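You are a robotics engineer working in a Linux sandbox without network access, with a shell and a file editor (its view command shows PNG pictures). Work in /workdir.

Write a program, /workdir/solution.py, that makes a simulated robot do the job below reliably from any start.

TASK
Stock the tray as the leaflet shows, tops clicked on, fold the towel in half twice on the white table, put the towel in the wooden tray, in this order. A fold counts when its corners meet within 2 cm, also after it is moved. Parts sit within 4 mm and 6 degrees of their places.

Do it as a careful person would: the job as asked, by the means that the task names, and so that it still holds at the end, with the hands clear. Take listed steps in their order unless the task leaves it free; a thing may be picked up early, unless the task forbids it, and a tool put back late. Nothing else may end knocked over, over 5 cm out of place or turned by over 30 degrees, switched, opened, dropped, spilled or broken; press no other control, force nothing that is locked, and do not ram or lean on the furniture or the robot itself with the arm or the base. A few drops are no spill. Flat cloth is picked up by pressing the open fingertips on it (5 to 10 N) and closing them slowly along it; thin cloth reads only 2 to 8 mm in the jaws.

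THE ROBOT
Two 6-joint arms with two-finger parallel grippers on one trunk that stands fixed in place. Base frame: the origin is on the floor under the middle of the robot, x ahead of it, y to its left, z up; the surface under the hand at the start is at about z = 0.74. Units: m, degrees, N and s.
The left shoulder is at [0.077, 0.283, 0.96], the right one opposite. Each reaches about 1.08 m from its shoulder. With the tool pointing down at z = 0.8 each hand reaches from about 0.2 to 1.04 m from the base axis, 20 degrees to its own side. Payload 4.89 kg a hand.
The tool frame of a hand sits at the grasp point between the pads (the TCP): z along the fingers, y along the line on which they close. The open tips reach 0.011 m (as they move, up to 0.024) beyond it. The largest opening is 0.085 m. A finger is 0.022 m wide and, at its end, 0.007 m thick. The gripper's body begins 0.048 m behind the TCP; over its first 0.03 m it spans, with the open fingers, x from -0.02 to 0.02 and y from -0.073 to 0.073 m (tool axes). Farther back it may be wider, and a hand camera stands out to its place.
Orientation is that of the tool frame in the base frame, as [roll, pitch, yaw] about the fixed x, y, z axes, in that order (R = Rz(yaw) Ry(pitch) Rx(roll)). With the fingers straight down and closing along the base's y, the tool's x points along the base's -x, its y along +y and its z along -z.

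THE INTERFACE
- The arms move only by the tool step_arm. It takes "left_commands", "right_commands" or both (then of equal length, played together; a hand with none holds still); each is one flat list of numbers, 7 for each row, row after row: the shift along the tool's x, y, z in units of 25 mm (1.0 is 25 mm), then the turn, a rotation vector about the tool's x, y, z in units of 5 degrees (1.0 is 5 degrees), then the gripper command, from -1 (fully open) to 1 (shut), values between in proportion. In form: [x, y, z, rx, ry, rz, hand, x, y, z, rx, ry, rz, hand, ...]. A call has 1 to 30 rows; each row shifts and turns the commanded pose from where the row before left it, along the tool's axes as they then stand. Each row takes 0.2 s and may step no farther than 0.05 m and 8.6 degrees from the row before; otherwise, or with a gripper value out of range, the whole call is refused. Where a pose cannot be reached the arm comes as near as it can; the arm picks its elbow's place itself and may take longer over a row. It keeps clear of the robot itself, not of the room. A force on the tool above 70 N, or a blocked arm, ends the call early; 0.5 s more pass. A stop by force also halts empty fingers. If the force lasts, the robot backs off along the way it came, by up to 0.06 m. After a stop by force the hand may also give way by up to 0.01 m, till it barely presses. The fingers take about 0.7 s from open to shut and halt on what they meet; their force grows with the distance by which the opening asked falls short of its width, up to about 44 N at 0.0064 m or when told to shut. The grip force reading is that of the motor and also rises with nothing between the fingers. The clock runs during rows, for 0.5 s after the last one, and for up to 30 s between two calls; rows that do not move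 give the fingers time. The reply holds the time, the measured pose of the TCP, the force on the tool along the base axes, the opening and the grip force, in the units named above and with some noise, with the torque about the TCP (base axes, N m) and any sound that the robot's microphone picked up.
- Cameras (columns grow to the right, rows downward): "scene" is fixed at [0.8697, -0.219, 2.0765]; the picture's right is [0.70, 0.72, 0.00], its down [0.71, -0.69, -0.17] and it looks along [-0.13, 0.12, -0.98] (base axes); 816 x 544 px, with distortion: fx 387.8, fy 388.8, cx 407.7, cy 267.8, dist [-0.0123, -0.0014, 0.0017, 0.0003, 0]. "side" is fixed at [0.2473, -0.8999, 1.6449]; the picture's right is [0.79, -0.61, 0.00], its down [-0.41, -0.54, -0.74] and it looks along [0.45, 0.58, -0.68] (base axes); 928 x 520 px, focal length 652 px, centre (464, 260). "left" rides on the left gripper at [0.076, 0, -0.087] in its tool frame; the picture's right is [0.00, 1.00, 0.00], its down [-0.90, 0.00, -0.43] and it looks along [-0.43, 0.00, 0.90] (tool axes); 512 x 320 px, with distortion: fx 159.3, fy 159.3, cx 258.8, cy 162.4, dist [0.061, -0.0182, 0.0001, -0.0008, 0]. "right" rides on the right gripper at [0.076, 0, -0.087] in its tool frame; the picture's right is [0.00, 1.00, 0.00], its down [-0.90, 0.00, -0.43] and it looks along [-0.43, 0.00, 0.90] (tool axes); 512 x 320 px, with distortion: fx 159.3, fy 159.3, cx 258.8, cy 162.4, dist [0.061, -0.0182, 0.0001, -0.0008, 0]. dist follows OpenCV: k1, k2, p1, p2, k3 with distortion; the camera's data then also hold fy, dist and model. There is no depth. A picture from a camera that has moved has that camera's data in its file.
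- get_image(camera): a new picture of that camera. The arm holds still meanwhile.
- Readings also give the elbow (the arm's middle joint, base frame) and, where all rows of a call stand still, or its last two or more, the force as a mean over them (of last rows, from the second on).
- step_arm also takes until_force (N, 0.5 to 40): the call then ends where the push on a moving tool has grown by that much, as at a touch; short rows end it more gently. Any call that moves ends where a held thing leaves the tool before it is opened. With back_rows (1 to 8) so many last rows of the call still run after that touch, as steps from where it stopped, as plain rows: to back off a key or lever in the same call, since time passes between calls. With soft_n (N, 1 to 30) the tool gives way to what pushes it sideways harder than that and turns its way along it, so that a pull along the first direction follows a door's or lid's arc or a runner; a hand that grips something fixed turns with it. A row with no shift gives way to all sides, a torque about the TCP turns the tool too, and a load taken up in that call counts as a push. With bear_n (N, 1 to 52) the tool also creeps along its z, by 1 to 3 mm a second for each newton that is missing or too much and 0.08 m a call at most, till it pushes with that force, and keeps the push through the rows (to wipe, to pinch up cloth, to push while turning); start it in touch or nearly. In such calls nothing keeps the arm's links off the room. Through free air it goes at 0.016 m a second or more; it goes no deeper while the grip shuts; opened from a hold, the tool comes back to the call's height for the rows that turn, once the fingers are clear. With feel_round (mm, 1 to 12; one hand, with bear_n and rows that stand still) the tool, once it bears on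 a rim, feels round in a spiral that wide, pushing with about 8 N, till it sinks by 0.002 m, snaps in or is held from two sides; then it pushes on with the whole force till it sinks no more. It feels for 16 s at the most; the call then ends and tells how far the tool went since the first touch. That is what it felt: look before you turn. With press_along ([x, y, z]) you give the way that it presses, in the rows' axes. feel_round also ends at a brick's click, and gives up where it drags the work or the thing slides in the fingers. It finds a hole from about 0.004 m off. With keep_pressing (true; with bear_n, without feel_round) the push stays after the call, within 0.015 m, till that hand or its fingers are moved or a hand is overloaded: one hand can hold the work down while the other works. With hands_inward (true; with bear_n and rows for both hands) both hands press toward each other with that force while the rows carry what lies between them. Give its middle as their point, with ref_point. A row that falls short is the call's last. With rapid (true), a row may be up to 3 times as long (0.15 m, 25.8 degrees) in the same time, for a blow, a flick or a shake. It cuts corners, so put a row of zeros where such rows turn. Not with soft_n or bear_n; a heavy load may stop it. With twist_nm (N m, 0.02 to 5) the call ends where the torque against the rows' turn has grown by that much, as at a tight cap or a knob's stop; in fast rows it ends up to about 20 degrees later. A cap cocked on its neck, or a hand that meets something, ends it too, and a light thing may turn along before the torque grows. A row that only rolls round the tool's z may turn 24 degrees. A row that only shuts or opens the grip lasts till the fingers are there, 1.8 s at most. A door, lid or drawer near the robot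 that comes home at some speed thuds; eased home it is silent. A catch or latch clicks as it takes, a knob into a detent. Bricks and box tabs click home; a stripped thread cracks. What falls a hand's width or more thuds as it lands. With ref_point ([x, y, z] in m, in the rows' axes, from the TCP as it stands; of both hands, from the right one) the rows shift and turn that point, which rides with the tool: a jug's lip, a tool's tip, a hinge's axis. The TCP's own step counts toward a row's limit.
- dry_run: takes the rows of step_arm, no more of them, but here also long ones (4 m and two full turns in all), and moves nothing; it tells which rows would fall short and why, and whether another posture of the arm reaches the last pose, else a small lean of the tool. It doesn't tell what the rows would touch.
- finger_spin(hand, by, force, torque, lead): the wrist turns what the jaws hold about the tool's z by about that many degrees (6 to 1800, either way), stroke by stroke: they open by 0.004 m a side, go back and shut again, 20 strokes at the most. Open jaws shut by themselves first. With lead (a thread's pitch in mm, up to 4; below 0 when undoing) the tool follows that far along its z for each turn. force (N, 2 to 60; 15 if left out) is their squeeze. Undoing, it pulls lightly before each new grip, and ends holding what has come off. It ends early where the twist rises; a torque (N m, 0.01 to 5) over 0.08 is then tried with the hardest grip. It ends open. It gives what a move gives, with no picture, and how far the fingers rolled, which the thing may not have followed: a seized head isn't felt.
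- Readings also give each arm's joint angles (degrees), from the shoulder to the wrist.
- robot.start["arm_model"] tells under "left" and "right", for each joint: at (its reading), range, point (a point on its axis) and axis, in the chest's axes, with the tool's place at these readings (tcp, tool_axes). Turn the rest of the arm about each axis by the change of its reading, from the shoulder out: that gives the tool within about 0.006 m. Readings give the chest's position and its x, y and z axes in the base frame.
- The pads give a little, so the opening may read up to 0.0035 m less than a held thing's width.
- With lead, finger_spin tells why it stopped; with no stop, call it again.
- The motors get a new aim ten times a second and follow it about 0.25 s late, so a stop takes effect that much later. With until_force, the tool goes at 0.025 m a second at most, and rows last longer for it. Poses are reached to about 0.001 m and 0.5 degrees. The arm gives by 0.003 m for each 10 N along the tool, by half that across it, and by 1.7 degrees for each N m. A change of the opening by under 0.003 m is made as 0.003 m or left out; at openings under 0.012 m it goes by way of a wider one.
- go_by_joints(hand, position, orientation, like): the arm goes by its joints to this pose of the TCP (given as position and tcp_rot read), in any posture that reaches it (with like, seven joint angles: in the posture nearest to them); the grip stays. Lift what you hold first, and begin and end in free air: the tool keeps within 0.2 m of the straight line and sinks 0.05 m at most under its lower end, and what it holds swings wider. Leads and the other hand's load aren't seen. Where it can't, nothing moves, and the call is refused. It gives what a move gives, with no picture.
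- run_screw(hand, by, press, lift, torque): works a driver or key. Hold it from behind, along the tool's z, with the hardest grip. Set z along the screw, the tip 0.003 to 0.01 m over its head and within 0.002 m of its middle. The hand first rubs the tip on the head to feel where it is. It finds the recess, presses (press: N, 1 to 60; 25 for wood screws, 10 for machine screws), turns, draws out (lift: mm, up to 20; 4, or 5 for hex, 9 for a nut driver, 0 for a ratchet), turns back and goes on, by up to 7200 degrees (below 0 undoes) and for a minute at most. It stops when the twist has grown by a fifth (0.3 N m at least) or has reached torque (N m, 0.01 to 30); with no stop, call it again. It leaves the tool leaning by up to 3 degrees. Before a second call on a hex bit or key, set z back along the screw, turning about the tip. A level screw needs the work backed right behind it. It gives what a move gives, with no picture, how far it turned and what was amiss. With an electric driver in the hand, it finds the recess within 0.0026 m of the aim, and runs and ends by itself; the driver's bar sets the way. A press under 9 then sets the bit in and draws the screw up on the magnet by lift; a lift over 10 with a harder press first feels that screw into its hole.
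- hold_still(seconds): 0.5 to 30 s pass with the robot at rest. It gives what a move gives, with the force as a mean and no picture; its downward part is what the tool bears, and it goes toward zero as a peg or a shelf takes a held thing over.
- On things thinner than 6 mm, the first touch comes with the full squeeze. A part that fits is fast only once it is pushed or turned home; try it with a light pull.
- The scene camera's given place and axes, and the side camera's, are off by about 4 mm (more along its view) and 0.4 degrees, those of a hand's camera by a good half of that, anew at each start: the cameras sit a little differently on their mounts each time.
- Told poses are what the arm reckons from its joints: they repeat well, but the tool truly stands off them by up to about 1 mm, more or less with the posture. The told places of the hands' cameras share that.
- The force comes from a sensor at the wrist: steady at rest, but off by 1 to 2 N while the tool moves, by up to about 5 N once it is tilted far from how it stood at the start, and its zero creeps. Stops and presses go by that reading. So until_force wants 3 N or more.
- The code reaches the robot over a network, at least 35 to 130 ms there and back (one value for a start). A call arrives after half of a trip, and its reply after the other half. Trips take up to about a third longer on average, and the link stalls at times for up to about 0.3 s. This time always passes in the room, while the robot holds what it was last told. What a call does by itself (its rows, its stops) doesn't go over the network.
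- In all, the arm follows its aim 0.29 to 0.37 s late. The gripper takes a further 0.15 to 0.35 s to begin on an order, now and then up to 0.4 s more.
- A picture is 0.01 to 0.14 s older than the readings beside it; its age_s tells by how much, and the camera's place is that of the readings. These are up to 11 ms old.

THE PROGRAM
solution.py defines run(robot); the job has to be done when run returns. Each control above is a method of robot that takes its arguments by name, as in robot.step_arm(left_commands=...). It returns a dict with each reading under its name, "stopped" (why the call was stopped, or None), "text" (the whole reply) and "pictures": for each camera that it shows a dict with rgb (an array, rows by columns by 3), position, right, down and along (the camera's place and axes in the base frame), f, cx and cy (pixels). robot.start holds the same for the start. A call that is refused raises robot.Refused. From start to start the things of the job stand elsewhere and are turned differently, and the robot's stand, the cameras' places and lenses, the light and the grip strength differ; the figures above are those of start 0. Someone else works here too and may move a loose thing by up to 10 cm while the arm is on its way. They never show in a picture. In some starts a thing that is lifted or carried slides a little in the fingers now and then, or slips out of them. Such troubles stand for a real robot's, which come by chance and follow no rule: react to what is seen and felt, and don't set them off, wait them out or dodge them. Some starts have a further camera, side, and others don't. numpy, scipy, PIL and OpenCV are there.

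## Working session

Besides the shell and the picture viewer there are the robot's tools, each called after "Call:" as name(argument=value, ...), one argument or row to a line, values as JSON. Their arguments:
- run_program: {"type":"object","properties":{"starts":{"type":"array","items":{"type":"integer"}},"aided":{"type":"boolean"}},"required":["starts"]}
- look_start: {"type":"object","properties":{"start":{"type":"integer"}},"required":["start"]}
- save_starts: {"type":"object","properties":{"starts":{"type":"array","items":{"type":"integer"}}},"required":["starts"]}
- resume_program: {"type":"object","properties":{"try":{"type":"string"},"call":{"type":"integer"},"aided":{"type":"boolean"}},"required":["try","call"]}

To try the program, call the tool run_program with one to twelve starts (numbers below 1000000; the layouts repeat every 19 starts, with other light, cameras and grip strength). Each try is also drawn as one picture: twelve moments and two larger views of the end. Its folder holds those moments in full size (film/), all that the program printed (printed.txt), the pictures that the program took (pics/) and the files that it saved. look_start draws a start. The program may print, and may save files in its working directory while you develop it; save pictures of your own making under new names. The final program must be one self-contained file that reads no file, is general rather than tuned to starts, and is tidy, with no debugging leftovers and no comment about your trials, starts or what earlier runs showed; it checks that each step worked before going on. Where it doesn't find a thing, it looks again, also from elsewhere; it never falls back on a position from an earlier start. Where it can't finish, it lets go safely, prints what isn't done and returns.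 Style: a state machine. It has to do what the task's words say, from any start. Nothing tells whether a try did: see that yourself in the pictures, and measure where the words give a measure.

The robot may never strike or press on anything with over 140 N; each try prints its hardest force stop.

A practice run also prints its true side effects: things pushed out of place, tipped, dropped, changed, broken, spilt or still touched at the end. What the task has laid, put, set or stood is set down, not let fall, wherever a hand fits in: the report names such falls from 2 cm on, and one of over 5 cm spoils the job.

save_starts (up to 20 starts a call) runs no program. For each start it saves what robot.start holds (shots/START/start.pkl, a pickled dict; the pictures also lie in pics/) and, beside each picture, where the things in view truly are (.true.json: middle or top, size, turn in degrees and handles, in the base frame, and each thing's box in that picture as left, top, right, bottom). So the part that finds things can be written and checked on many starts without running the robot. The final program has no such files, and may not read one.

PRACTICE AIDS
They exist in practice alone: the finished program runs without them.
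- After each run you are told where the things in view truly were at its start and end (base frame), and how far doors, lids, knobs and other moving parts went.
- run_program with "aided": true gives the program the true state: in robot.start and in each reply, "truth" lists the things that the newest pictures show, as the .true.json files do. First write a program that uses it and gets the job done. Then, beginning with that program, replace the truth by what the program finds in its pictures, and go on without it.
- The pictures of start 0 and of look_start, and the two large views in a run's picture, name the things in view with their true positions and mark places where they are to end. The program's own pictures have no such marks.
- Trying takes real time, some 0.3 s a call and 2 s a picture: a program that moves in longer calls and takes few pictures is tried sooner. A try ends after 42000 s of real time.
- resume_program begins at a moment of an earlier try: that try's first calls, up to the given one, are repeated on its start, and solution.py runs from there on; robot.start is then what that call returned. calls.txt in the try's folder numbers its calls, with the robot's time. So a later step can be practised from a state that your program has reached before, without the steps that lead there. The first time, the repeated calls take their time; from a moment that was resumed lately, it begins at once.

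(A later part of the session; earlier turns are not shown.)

```bash
cd /workdir; wc -l dev/src/*; cat dev/src/g_clothworker.py
```

```text
   264 dev/src/a_geometry.py
   281 dev/src/b_vision.py
   216 dev/src/c_parts.py
   211 dev/src/d_room.py
   138 dev/src/e_worker.py
   140 dev/src/f_cloth.py
   198 dev/src/g_clothworker.py
   311 dev/src/h_stock.py
   278 dev/src/i_towel.py
    40 dev/src/z_main.py
  2077 total


# ---------------------------------------------------------------- handling the towel

OUTWARD = {"left": 135, "right": 225}
HANG_Z = {"left": 1.58, "right": 1.53}
SCOOPED = (0.004, 0.015)    # where the lower fingertips are as the jaws shut on an edge: ahead of the table's edge, and above it
DRAPED = 0.285      # how far from the table's edge the hands are when they have drawn the towel over it


def level_grip(swing, camera):
    """Fingers ahead, swung to the left by swing, one over the other; camera: 1 if it is on their left, else -1."""
    return turn(UP, swing) @ np.c_[camera * LEFT, camera * UP, AHEAD]


def upright_grip(yaw, lean):
    """The grip that has the fingers down, with this yaw and leaning to the left, when it is dipped by 90 degrees."""
    return turn(LEFT, -90) @ turn(AHEAD, lean) @ tool(yaw)


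TIP_GRIPS = {hand: upright_grip(-50 * SIDE[hand], -12 * SIDE[hand]) for hand in HANDS}


def tipped(point, R, opening=0.0):
    """The pose in which the tip of the lower finger is at the point."""
    return point + R[:, 1] * np.sign(R[2, 1]) * opening / 2 - R[:, 2] * tip_reach(opening), R


def reaching(hand, point, swing, back=0.0, pitch=77):
    """The pose with nearly level fingers that stands back from a point."""
    R = tool(azimuth(hand, point) + (swing - 10) * SIDE[hand], pitch)
    return point - back * R[:, 2], R


class ClothWorker(Worker):
    """The moves that the towel needs. They are made in the free lane between the tray and the holder."""

    def __init__(self, robot):
        super().__init__(robot)
        self.grips, self.lines, self.lag, self.skew, self.dip, self.pinches = {}, {}, {}, 0.0, 50, 0

    def spot(self, ahead, across=0.0, height=0.0):
        """A point given from the middle of the lane at the table's front edge."""
        room = self.room
        middle = room.tray[1] + TRAY[1] / 2 + 0.24
        return np.array([room.table[0] - TABLE[0] / 2 + ahead, middle + across, TABLE_Z + height])

    def holds(self, hand):
        return self.rig.opening[hand] == 0 and self.rig.width(hand) > (0.0012 if hand in self.rig.emptied else 0.0003)

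    def tip(self, hand):
        p, R = self.rig.pose(hand)
        return p + R[:, 2] * tip_reach(0)

    def both(self, *stages, **options):
        """Moves the hands together through stages, each a pose for every moving hand."""
        return self.rig.move({hand: [stage[hand] for stage in stages] for hand in stages[0]}, **options)

    def carry(self, *stages, **options):
        stopped = self.both(*stages, **options)
        if stopped or not all(self.holds(hand) for hand in stages[0]):
            raise Trouble(f"the towel got away on its way ({stopped})")

    def lifted(self, hands, z):
        return {hand: raised(self.rig.pose(hand), max(z - self.rig.pose(hand)[0][2], 0)) for hand in hands}

    def cloths(self, points, reach=0.2):
        """Looks straight down on the towel round a point with each hand."""
        aside = max(0.34 - apart(*points.values()), 0) / 2 if len(points) > 1 else 0.0
        self.both(self.lifted(points, 0.86),
                  {hand: leaning(hand, at(p + [CAMERA[0], aside * SIDE[hand], 0], 0.94), 0) for hand, p in points.items()}, rest=1)
        return {hand: Cloth(self.view(hand), p, reach) for hand, p in points.items()}

    def pinch(self, hand, point, yaw, opening, top):
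        """Presses the open fingertips on cloth that lies no higher than top, and closes them along it."""
        rig = self.rig
        p, R = leaning(hand, at(point, TABLE_Z + 0.08), yaw)
        pose = at(point, TABLE_Z + 0.011 * abs(R[2, 0]) + opening / 2 * abs(R[2, 1])) - R[:, 2] * tip_reach(opening), R
        self.both(self.lifted([hand], 0.86), {hand: raised(pose, top + 0.04)}, {hand: raised(pose, top)}, openings={hand: opening}, rest=1)
        rig.go(hand, raised(pose, -0.004), pace=0.08, until_force=4)
        rig.play({hand: [rig.pose(hand)] * 11}, {hand: np.r_[opening, np.linspace(opening, 0, 8), 0, 0]}, bear_n=7, press_along=(-R[2]).tolist())
        return self.holds(hand)

    def pinch_up(self):
        """Pinches the towel, wherever and however it lies. Returns the hand that has it."""
        room = self.room
        self.travel(OPEN, **{hand: self.safe(hand, self.spot(0.2, 0.22 * SIDE[hand], 0.3)) for hand in HANDS})
        chart = Chart(room.table - TABLE / 2, room.table + TABLE / 2, 0.004)
        mask = towel_mask(chart, [self.view(camera) for camera in (*HANDS, "scene")], TABLE_Z + 0.02)
        for part in room.loose:
            mask &= ~chart.near(part.middle(), 0.04)
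        depth = cv2.distanceTransform(np.pad(np.uint8(mask), 1), cv2.DIST_L2, 3)[1:-1, 1:-1] * chart.step
        self.pinches += 1
        for (level, xy), twist in product(chart.peaks(depth, 12, 0.03), ((-50, 0, 50)[self.pinches % 3], 0)):
            for hand in sorted(HANDS, key=lambda hand: -SIDE[hand] * (xy[1] - self.spot(0, -0.17)[1])):
                yaw, opening = azimuth(hand, xy) + twist, 0.07 if twist and level > 0.045 else 0.05
                poses = [leaning(hand, at(xy, z), yaw) for z in (0.89, TRAY_TOP + 0.03)]
                if level > 0.02 and room.clearance(hand, poses, hand_spheres(opening), towel=False) > 0.005:
                    self.travel(**{hand: poses[0], OTHER[hand]: PARKED[OTHER[hand]]})
                    if not self.pinch(hand, xy, yaw, opening, 0.06):
                        raise Trouble("the towel did not come up in the jaws")
                    return hand
        raise Trouble("no place is seen at which the towel can be taken")

    def lay_heap(self, hand, point):
        """Lets the towel that hangs from a hand sink onto this point, and lets go of it."""
        high = leaning(hand, at(point, 1.33))
        self.rig.go(hand, within(hand, self.lifted([hand], 1.33)[hand]), high, pace=0.4, rest=4)
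        self.rig.go(hand, leaning(hand, at(point, 0.85)), pace=0.35)
        self.rig.grip(hand, 0.05)
        self.rig.shift(hand, 0.06 * UP)

    def press_on(self, points, yaw=0):
        """Sets shut fingertips on the cloth at these points."""
        poses = {hand: tipped(p, turn(UP, yaw) @ turn(AHEAD, -12 * SIDE[hand]) @ tool()) for hand, p in points.items()}
        self.both(self.lifted(points, 0.83), *({hand: raised(pose, z) for hand, pose in poses.items()} for z in (0.05, 0.012)),
                  openings=dict.fromkeys(points, 0.0), rest=1)
        self.both({hand: raised(pose, -0.01) for hand, pose in poses.items()}, pace=0.06, until_force=3)
        self.rig.play({hand: [self.rig.pose(hand)] * 5 for hand in points}, bear_n=4)

    def slide(self, points, goals):
        """Slides the towel so that its near corners go from points to goals."""
        self.press_on({hand: p + [0.055, -0.035 * SIDE[hand], 0] for hand, p in points.items()})
        self.both({hand: (self.rig.pose(hand)[0] + at(goals[hand] - p, 0), self.rig.pose(hand)[1]) for hand, p in points.items()},
                  pace=0.25, bear_n=4, rest=1)

    def bring_out(self, points, goals, find):
        """Slides the near corners over the table's edge. Returns where find(cloth, hand) then sees them."""
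        for _ in range(4):
            self.slide(points, goals)
            points = {hand: find(cloth, hand) for hand, cloth in self.cloths(goals).items()}
            if all((np.abs(p - goals[hand])[:2] < [0.004, 0.015]).all() for hand, p in points.items()):
                return points
        raise Trouble("the towel does not slide to the table's edge")

    def stage(self, ahead, height, dip, opening=0.0, foot=0.0):
        """The poses with the lower fingertips at this place, each hand on its line with its grip, dipped as far as it can be.

        The lines are skewed like the towel, and a hand may lag along the cloth, which runs down to foot."""
        T, pivot = turn(UP, self.skew), at([self.spot(DRAPED)[0], np.mean(list(self.lines.values()))], TABLE_Z)
        back = -unit([max(ahead, 0) - foot, 0, height])
        points = {hand: pivot + T @ ([ahead - DRAPED, y - pivot[1], height] + self.lag.get(hand, 0) * back) for hand, y in self.lines.items()}
        options = [{hand: tipped(points[hand], T @ turn(LEFT, dip + change) @ grip, opening) for hand, grip in self.grips.items()}
                   for change in sorted(range(-45, 25, 3), key=abs)]
        return next((poses for poses in options if all(posture(hand, pose, 32, 159) for hand, pose in poses.items())), options[0])

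    def approach(self, lines):
        """Chooses the flattest grips with which the hands get under the table's edge on these lines. Returns the stages that lead there."""
        self.lines, self.lag, self.skew = lines, {}, 0.0
        for self.dip, swing in product((50, 54, 58, 62), (15, 8, 0) if lines["left"] - lines["right"] > 0.22 else (15,)):
            self.grips = {hand: level_grip(-swing * SIDE[hand], SIDE[hand]) for hand in HANDS}
            stages = [self.lifted(HANDS, 0.86)] + [self.stage(ahead, height, self.dip + more, OPEN)
                                                   for ahead, height, more in ((-0.04, 0.07, 10), (-0.04, 0, 0), (-0.036, -0.033, 0))]
            if self.rig.reaches(stages):
                return stages
        raise Trouble("the table's edge is out of reach")

    def scoop(self, lines):
        """Takes cloth that stands over the table's edge by its faces, from below. Returns whether each hand has it."""
        stages, face = self.approach(lines), -0.005

        def stage(ahead, height, opening=OPEN):
            return self.stage(ahead, height, self.dip, opening)

        if self.both(*stages[:3], openings=dict.fromkeys(HANDS, OPEN), rest=1) or self.both(stages[3], stage(face - 0.008, -0.033), pace=0.3):
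            raise Trouble("the hands did not get under the table's edge")
        if self.both(stage(face, -0.033), pace=0.05, until_force=4):
            face -= 0.006
            self.both(stage(face, -0.033))
        self.both(stage(face, 0.007), stage(*SCOOPED), pace=0.15)
        widths = np.r_[np.linspace(OPEN, 0, 8)[1:], 0, 0]
        self.rig.play({hand: [stage(*SCOOPED, w)[hand] for w in (OPEN, *widths[:-1])] for hand in HANDS}, dict.fromkeys(HANDS, widths))
        return all(self.holds(hand) for hand in HANDS)

    def let_slide(self, away):
        """Raises the upper fingers and draws the lower ones from under the cloth."""
        rig, widths = self.rig, np.array([0.01, 0.02, 0.03, 0.03])
        rig.play({hand: [tipped(self.tip(hand), rig.pose(hand)[1], w) for w in (0, *widths[:-1])] for hand in HANDS}, dict.fromkeys(HANDS, widths))
        self.both({hand: (rig.pose(hand)[0] + away, rig.pose(hand)[1]) for hand in HANDS}, pace=0.25)

    def stretch(self, most):
        """Draws the hands apart till the cloth between them is just straight. Returns how far apart they are then."""
        rig = self.rig

        def spread(gap):
            more = (gap - apart(self.tip("left"), self.tip("right"))) / 2
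            return {hand: (rig.pose(hand)[0] + more * SIDE[hand] * LEFT, rig.pose(hand)[1]) for hand in HANDS}

        self.both(spread(most), pace=0.08, until_force=3)
        self.carry(spread(apart(self.tip("left"), self.tip("right")) - 0.004), pace=0.1)
        self.lines = {hand: self.tip(hand)[1] for hand in HANDS}
        return self.lines["left"] - self.lines["right"]

    def drape(self, hang, height):
        """Lowers the hanging towel before the table's edge and draws it over the edge, till the hands are far out at this height."""
        self.carry(self.stage(-0.035, hang + 0.06, 90), pace=0.4, rest=3)
        self.carry(self.stage(-0.035, 0.18, 90), self.stage(0.07, 0.14, 90), self.stage(0.2, height + 0.03, 90), self.stage(DRAPED, height, 90),
                   pace=0.33, rest=1)
```

```bash
cd /workdir; cat dev/src/i_towel.py
```

```text
# ---------------------------------------------------------------- folding the towel

SIZES = [(LONG, SHORT), (SHORT, LONG / 2), (SHORT / 2, LONG / 2)]      # ahead and across, by the number of folds
MEET, FLAW = 0.014, 400
OVERHANG = (0.02, 0.022, 0.022)     # how far a flat corner is slid over the table's edge, by the number of folds
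CREEP = (0.002, -0.006)     # how far held corners come forward as they are let go, by the number of folds
ROUNDS = 5      # reaches for a corner of the hanging towel, before it is laid down and taken anew


class Folder(Stocker):
    """The states that spread the towel, fold it and put it in the tray."""

    def __init__(self, robot):
        super().__init__(robot)
        self.holder, self.rounds, self.turns, self.folds = "left", 0, 0, 0
        self.corners, self.under, self.laid, self.points, self.neat = {}, {}, {}, {}, False

    def axis(self, z):
        return at([max(self.spot(0.14)[0], 0.73), self.spot(0, 0.06)[1]], z)

    def waiting(self, hand):
        return reaching(hand, self.axis(1.15), 0, 0.17)

    def stocked(self):
        self.room.towel = np.zeros((0, 4))
        return self.gather

    def gather(self):
        self.holder, self.rounds = self.pinch_up(), 0
        return self.hang

    def regroup(self):
        """Begins the spreading anew, from where a hand still holds the towel unless that may be by several layers."""
        holders = [hand for hand in (self.holder, OTHER[self.holder]) if self.holds(hand)]
        if len(holders) > 1:
            self.rig.grip(holders.pop(), 0.04)
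        self.both(self.lifted(HANDS, 0.95), pace=0.5)
        if holders and (self.folds or self.rounds > ROUNDS):
            self.travel(**{OTHER[holders[0]]: PARKED[OTHER[holders[0]]]})
            self.lay_heap(holders.pop(), self.spot(0.2, 0.04))
        self.holder, self.rounds, self.folds = (*holders, "left")[0], 0, 0
        return self.hang if holders else self.gather

    def hang(self):
        """Lets the towel hang from one hand, with the other ready before it."""
        holder, taker = self.holder, OTHER[self.holder]
        up = {hand: within(hand, pose) for hand, pose in self.lifted(HANDS, 1.1).items()}
        self.both(up, {holder: leaning(holder, self.axis(HANG_Z[holder])), taker: self.waiting(taker)}, openings={taker: OPEN}, pace=0.6, rest=3)
        if not self.holds(holder):
            raise Trouble("the towel fell from the jaws")
        return self.take_tip

    def swings(self, hand, end):
        """The ways from which the hand can come at the end of the hanging towel."""
        able, holding = [], whole_arm(OTHER[hand], self.rig.pose(OTHER[hand]))
        for swing in range(-40, 31, 10):
            poses = [reaching(hand, end + rise * UP, swing, back, pitch) for rise, back, pitch in ((0.03, 0.13, 77), (-0.04, 0.11, 90), (0, 0, 90))]
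            if self.room.clearance(hand, poses, hand_spheres(OPEN)) > 0.04 and min(between(whole_arm(hand, pose), holding) for pose in poses) > 0.05:
                able.append(swing)
        if not able:
            self.rounds = ROUNDS + 1
            raise Trouble("the end of the hanging towel is out of reach")
        return able

    def take_tip(self):
        """The free hand rises round the lowest end of the hanging towel, which is a corner, and takes it."""
        rig, holder, taker = self.rig, self.holder, OTHER[self.holder]
        top, views = self.tip(holder), []
        self.rounds += 1
        if self.rounds > ROUNDS or not self.holds(holder):
            raise Trouble("no corner of the towel could be taken")
        end, _ = lowest_end([self.view(taker)], top)
        end = at(top, 1.27 if end is None else max(end[2], 1.0))
        able = self.swings(taker, end)
        swings = able[-1], able[len(able) // 2], able[0]
        for swing in swings:
            rig.go(taker, reaching(taker, end + 0.03 * UP, swing, 0.13), rest=2)
            views.append(self.view(taker))
        end, widths = lowest_end(views, top)
        if end is not None and apart(end, top) < 0.12:
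            swing = min(self.swings(taker, end), key=lambda swing: abs(swing - swings[np.argmin(widths)]))
            rig.go(taker, reaching(taker, end - 0.04 * UP, swing, 0.11, 90), reaching(taker, end - 0.04 * UP, swing, 0.004, 90), pace=0.7)
            rig.go(taker, reaching(taker, end + 0.018 * UP, swing, 0.004, 90), pace=0.25, rest=1)
            rig.play({taker: [rig.pose(taker)] * 6}, {taker: [0.06, 0.04, 0.02, 0, 0, 0]})
            if self.holds(taker):
                return self.lay_diagonal if top[2] - end[2] > 0.39 else self.swap
            rig.grip(taker, OPEN)
            rig.go(taker, reaching(taker, end - 0.03 * UP, swing, 0.11, 90), pace=0.7)
        yaw = azimuth(holder, top) + (0, 65, -65)[self.rounds % 3]
        self.both({holder: leaning(holder, self.axis(HANG_Z[holder]), yaw), taker: self.waiting(taker)}, pace=0.6, rest=4)
        return self.take_tip

    def swap(self):
        """The hand that held the towel leaves it to the other one."""
        self.holder = OTHER[self.holder]
        self.carry({hand: tipped(self.axis(1.26 if hand == self.holder else 1.16) + 0.09 * SIDE[hand] * LEFT,
                                 tool(-25 * SIDE[hand], 45)) for hand in HANDS}, pace=0.6)
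        self.rig.grip(OTHER[self.holder], OPEN)
        return self.hang

    def lay_diagonal(self):
        """Stretches the towel between two opposite corners and lays it down, the other two trailing."""
        self.grips, self.lag, self.skew = TIP_GRIPS, {}, 0.0
        self.lines = {hand: self.spot(0, 0.06 + 0.19 * SIDE[hand])[1] for hand in HANDS}
        self.carry(self.stage(0.1, 0.4, 90), pace=0.5, rest=1)
        if self.stretch(np.hypot(LONG, SHORT)) < 0.44:
            return self.swap
        self.lines = {hand: y - 0.02 * SIDE[hand] for hand, y in self.lines.items()}
        self.drape(0.24, 0.09)
        return self.take_flap

    def take_flap(self):
        """One hand lets go and takes the trailing corner that shares a short edge with the other hand's."""
        rig, middle = self.rig, (self.tip("left") + self.tip("right")) / 2
        outward = {hand: 180 - 12 * SIDE[hand] for hand in HANDS}
        cloths = {hand: Cloth(self.view(hand), at(middle + [-0.14, 0.12 * SIDE[hand], 0], TABLE_Z + 0.002), 0.12) for hand in HANDS}
        tips = {hand: cloth.extreme(outward[hand]) for hand, cloth in cloths.items() if cloth.there or not cloths[OTHER[hand]].there}
        side = min(tips, key=lambda hand: tips[hand][0])
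        hand, inward = OTHER[side], -heading(outward[side])
        self.carry(self.stage(0.29, 0.03, 90), pace=0.3)
        rig.grip(hand, 0.04, rows=2)
        for opening in (0.038, 0.05):
            cloth = self.cloths({hand: tips[side] - 0.03 * SIDE[side] * LEFT}, 0.1)[hand]
            corner = cloth.corner(outward[side])
            point = (corner.point + 0.008 * inward if corner.neat else cloth.extreme(outward[side])) + 0.71 * opening * inward
            if self.pinch(hand, point, 78 * SIDE[side], opening, 0.015):
                self.holder = side
                return self.spread
        raise Trouble("the towel's third corner did not come up in the jaws")

    def spread(self):
        """Lays the towel out from the two corners of a short edge. The hand that has its corner by the very tip lags behind,
        and is turned another way if the side under it comes to lie tucked in."""
        side, self.lag, self.turns = SIDE[self.holder], {self.holder: 0.06}, 0
        for yaw, tucked in ((-50, 0.015), (70, 0.04)):
            self.grips = {**TIP_GRIPS, self.holder: upright_grip(yaw * side, -12 * side)}
            self.lines = {hand: self.spot(0, 0.08 * SIDE[hand] + 0.035 * side)[1] for hand in HANDS}
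            self.carry(self.lifted(HANDS, 0.92), self.stage(0.1, LONG + 0.09, 90), pace=0.5, rest=1)
            if not 0.16 < self.stretch(SHORT + 0.03) < SHORT + 0.015:
                raise Trouble("the hands do not hold a short edge of the towel")
            self.drape(LONG + 0.01, 0.03)
            self.draw_back()
            if apart(*(Cloth(self.view(hand), p).corner(OUTWARD[hand]).point for hand, p in self.near_places().items())) > SHORT - tucked:
                return self.leave_flat
        self.holder = OTHER[self.holder]
        raise Trouble("the towel's side stays tucked in")

    def draw_back(self):
        """Draws up what still hangs over the table's edge, then holds the towel's end over its near half."""
        half = SIZES[self.folds][0] / 2 - 0.015
        rises = [(0.255, 0.07)] if self.folds else [(0.3, 0.08), (0.31, 0.245), (0.31, 0.19)]
        self.carry(*(self.stage(*place, 90, foot=0.04 + half) for place in rises + [(0.04 + 0.75 * half, 0.8 * half)]), pace=0.35, rest=2)

    def leave_flat(self):
        """Lays the held end down, pointing away, so that the near end can be taken."""
        self.carry(self.stage(0.2, 0.075, 90), self.stage(0.27, 0.012, 102), pace=0.35)
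        self.let_slide([0.025, 0, 0.025])
        return self.take_edge

    def near_places(self):
        """Where the towel's near corners should lie."""
        return {hand: self.spot(0.03, SIZES[self.folds][1] / 2 * SIDE[hand], 0.001 + 0.003 * self.folds) for hand in HANDS}

    def near_corners(self, cloths):
        """The towel's near corners, and whether the edge between them lies flat."""
        corners = {hand: (cloth.stacked if self.folds else cloth.corner)(OUTWARD[hand]) for hand, cloth in cloths.items()}
        gap = apart(corners["left"].point, corners["right"].point)
        neat = all(corner.neat for corner in corners.values()) and abs(gap - SIZES[self.folds][1]) < (0.02 if self.folds else 0.012)
        if self.folds == 1 and not neat or not SIZES[self.folds][1] - 0.04 < gap < SHORT + 0.04:
            raise Trouble("the towel's near edge does not lie as it should")
        return corners, neat

    def take_edge(self):
        """Brings the near edge over the table's edge and takes its corners by their faces."""
        self.corners, self.neat = self.near_corners(self.cloths(self.near_places()))
        self.turns += 1
        if self.turns > 3:
            raise Trouble("the towel does not come to lie flat")
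        points = {hand: corner.point for hand, corner in self.corners.items()}
        goals = {hand: self.spot(-OVERHANG[self.folds] if self.corners[hand].neat else -0.016, apart(*points.values()) / 2 * SIDE[hand], p[2] - TABLE_Z)
                 for hand, p in points.items()}

        def find(cloth, hand):
            if not self.corners[hand].neat:
                return cloth.extreme(180 - 30 * SIDE[hand])
            seen = cloth.outline(OUTWARD[hand])
            return min(seen + 0.003 * AHEAD, cloth.flattened(OUTWARD[hand], seen, self.corners[hand].pattern), key=lambda p: p[0])

        self.points = self.bring_out(points, goals, find)
        if self.scoop({hand: p[1] - 0.022 * SIDE[hand] for hand, p in self.points.items()}):
            return self.stow if self.folds == 2 else self.lay_out
        self.let_slide(-0.04 * AHEAD)
        return self.take_edge

    def lay_out(self):
        """Turns the towel over, which draws its other end flat."""
        long, wide = SIZES[self.folds]
        self.carry(self.stage(0.0, 0.1, 70), self.stage(0.02, 0.25, 90), self.stage(0.0, long + 0.04, 90), pace=0.5)
        self.stretch(wide)
        self.drape(long - 0.02, 0.012)
        if self.neat:
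            return self.fold_over
        self.draw_back()
        return self.leave_flat

    def fold_over(self):
        """The held corners are brought back onto the near ones."""
        half, places = SIZES[self.folds][0] / 2 - 0.015, self.near_places()
        held = {hand: Cloth(self.view(hand), at(self.tip(hand), places[hand][2])).beyond(SIDE[hand], self.tip(hand), self.corners[hand].pattern[::-1])
                for hand in HANDS}
        depth, across = np.mean(list(held.values()), axis=0)
        self.lag = {hand: held[hand][0] - depth for hand in HANDS}
        self.skew = np.degrees(2 * self.lag["right"] / (self.lines["left"] - self.lines["right"]))
        self.draw_back()
        self.under, neat = self.near_corners({hand: Cloth(self.view(hand), places[hand]) for hand in HANDS})
        if not neat:
            return self.leave_flat
        left, right = (self.under[hand].point for hand in HANDS)
        ahead, self.skew = (left[0] + right[0]) / 2 - self.spot(0)[0], bearing(left - right) - 90
        aside = (left[1] + right[1]) / 2 + (DRAPED - ahead) * np.radians(self.skew) - across - np.mean(list(self.lines.values()))
        self.lines = {hand: y + aside for hand, y in self.lines.items()}
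        self.carry(*(self.stage(ahead + depth + CREEP[self.folds] + more, height, dip, foot=ahead + half)
                     for more, height, dip in ((0.54 * half, 0.75 * half, 75), (0.15 * half, 0.42 * half, 60), (0, 0.014 + 0.003 * self.folds, self.dip))),
                   pace=0.3, rest=1)
        self.let_slide(-0.045 * AHEAD)
        return self.check_fold

    def check_fold(self):
        """The corners that were laid have to lie flat and on those under them."""
        for hand, cloth in self.cloths({hand: corner.point + 0.003 * UP for hand, corner in self.under.items()}).items():
            self.laid[hand] = cloth.uppermost(OUTWARD[hand], cloth.outline(OUTWARD[hand]), self.corners[hand].pattern)
        if any(apart(corner.point, self.under[hand].point) > MEET or corner.flaw > FLAW for hand, corner in self.laid.items()):
            raise Trouble("the corners of the fold do not meet")
        self.folds, self.turns = self.folds + 1, 0
        return self.turn_round if self.folds == 1 else self.take_edge

    def turn_round(self):
        """Turns the once folded towel a quarter round on the table, under the fingertips of both hands."""
        left, right = (self.laid[hand].point for hand in HANDS)
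        skew = bearing(left - right) - 90
        middle = (left + right) / 2 + LONG / 4 * heading(skew)
        self.press_on({hand: middle + SIDE[hand] * turn(UP, skew) @ [-0.07, 0.107, 0] for hand in HANDS}, 45)
        poses, shift, stages = {hand: self.rig.pose(hand) for hand in HANDS}, at(self.spot(0.18) - middle, 0), []
        for share in np.linspace(0, 1, 13)[1:]:
            T = turn(UP, -share * (90 + skew))
            stages.append({hand: (middle + shift * min(2.5 * share, 1) + T @ (p - middle), T @ R) for hand, (p, R) in poses.items()})
        self.both(*stages, pace=0.4, bear_n=4, rest=1)
        return self.take_edge

    def stow(self):
        """Carries the towel to the tray and lays it in, its folded edge first, then draws it straight."""
        goal, hang, floor = self.room.hollow(), SHORT / 2 - 0.02, TRAY_FLOOR - TABLE_Z
        far = goal[0] - self.spot(0)[0] + HOLLOW[0] / 2 - 0.012
        self.carry(self.stage(0.02, 0.09, 60), self.stage(far - 0.05, 0.19, 75), pace=0.4)
        self.lines = {hand: y + goal[1] - np.mean([p[1] for p in self.points.values()]) for hand, y in self.lines.items()}
        self.carry(self.stage(far - 0.05, 0.19, 75), self.stage(far, 0.17, 75), pace=0.4, rest=3)
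        self.carry(*(self.stage(far - (hang + 0.01) * np.cos(a), floor + 0.014 + (hang - 0.014) * np.sin(a), 64 + 11 * np.sin(a))
                     for a in np.radians([90, 70, 50, 25, 0])), pace=0.25, rest=1)
        self.let_slide([-0.032, 0, 0.003])
        return self.check_tray

    def check_tray(self):
        """The towel has to lie in the tray's compartment, no larger than it was folded, its uppermost corners on the others."""
        self.both(self.lifted(HANDS, 0.9), pace=0.6)
        self.rig.go("left", PARKED["left"])
        cloth = self.cloths({"right": self.room.hollow() + [-0.04, 0, 0.008]})["right"]
        corners = {hand: cloth.outline(OUTWARD[hand]) for hand in HANDS}
        size = np.diff(np.percentile(cloth.points, [0.2, 99.8], axis=0), axis=0)[0]
        if np.percentile(self.room.in_hollow(cloth.points @ np.eye(2, 3)), 0.2) < -0.006 or np.abs(size - SIZES[2]).max() > 0.03:
            raise Trouble("the towel does not lie folded in the tray")
        if any(apart(cloth.uppermost(OUTWARD[hand], p, self.laid[hand].pattern).point, p) > MEET + 0.004 for hand, p in corners.items()):
            raise Trouble("the towel's corners have come apart in the tray")
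        return self.finish

    def finish(self):
        self.travel(OPEN, **PARKED)
```

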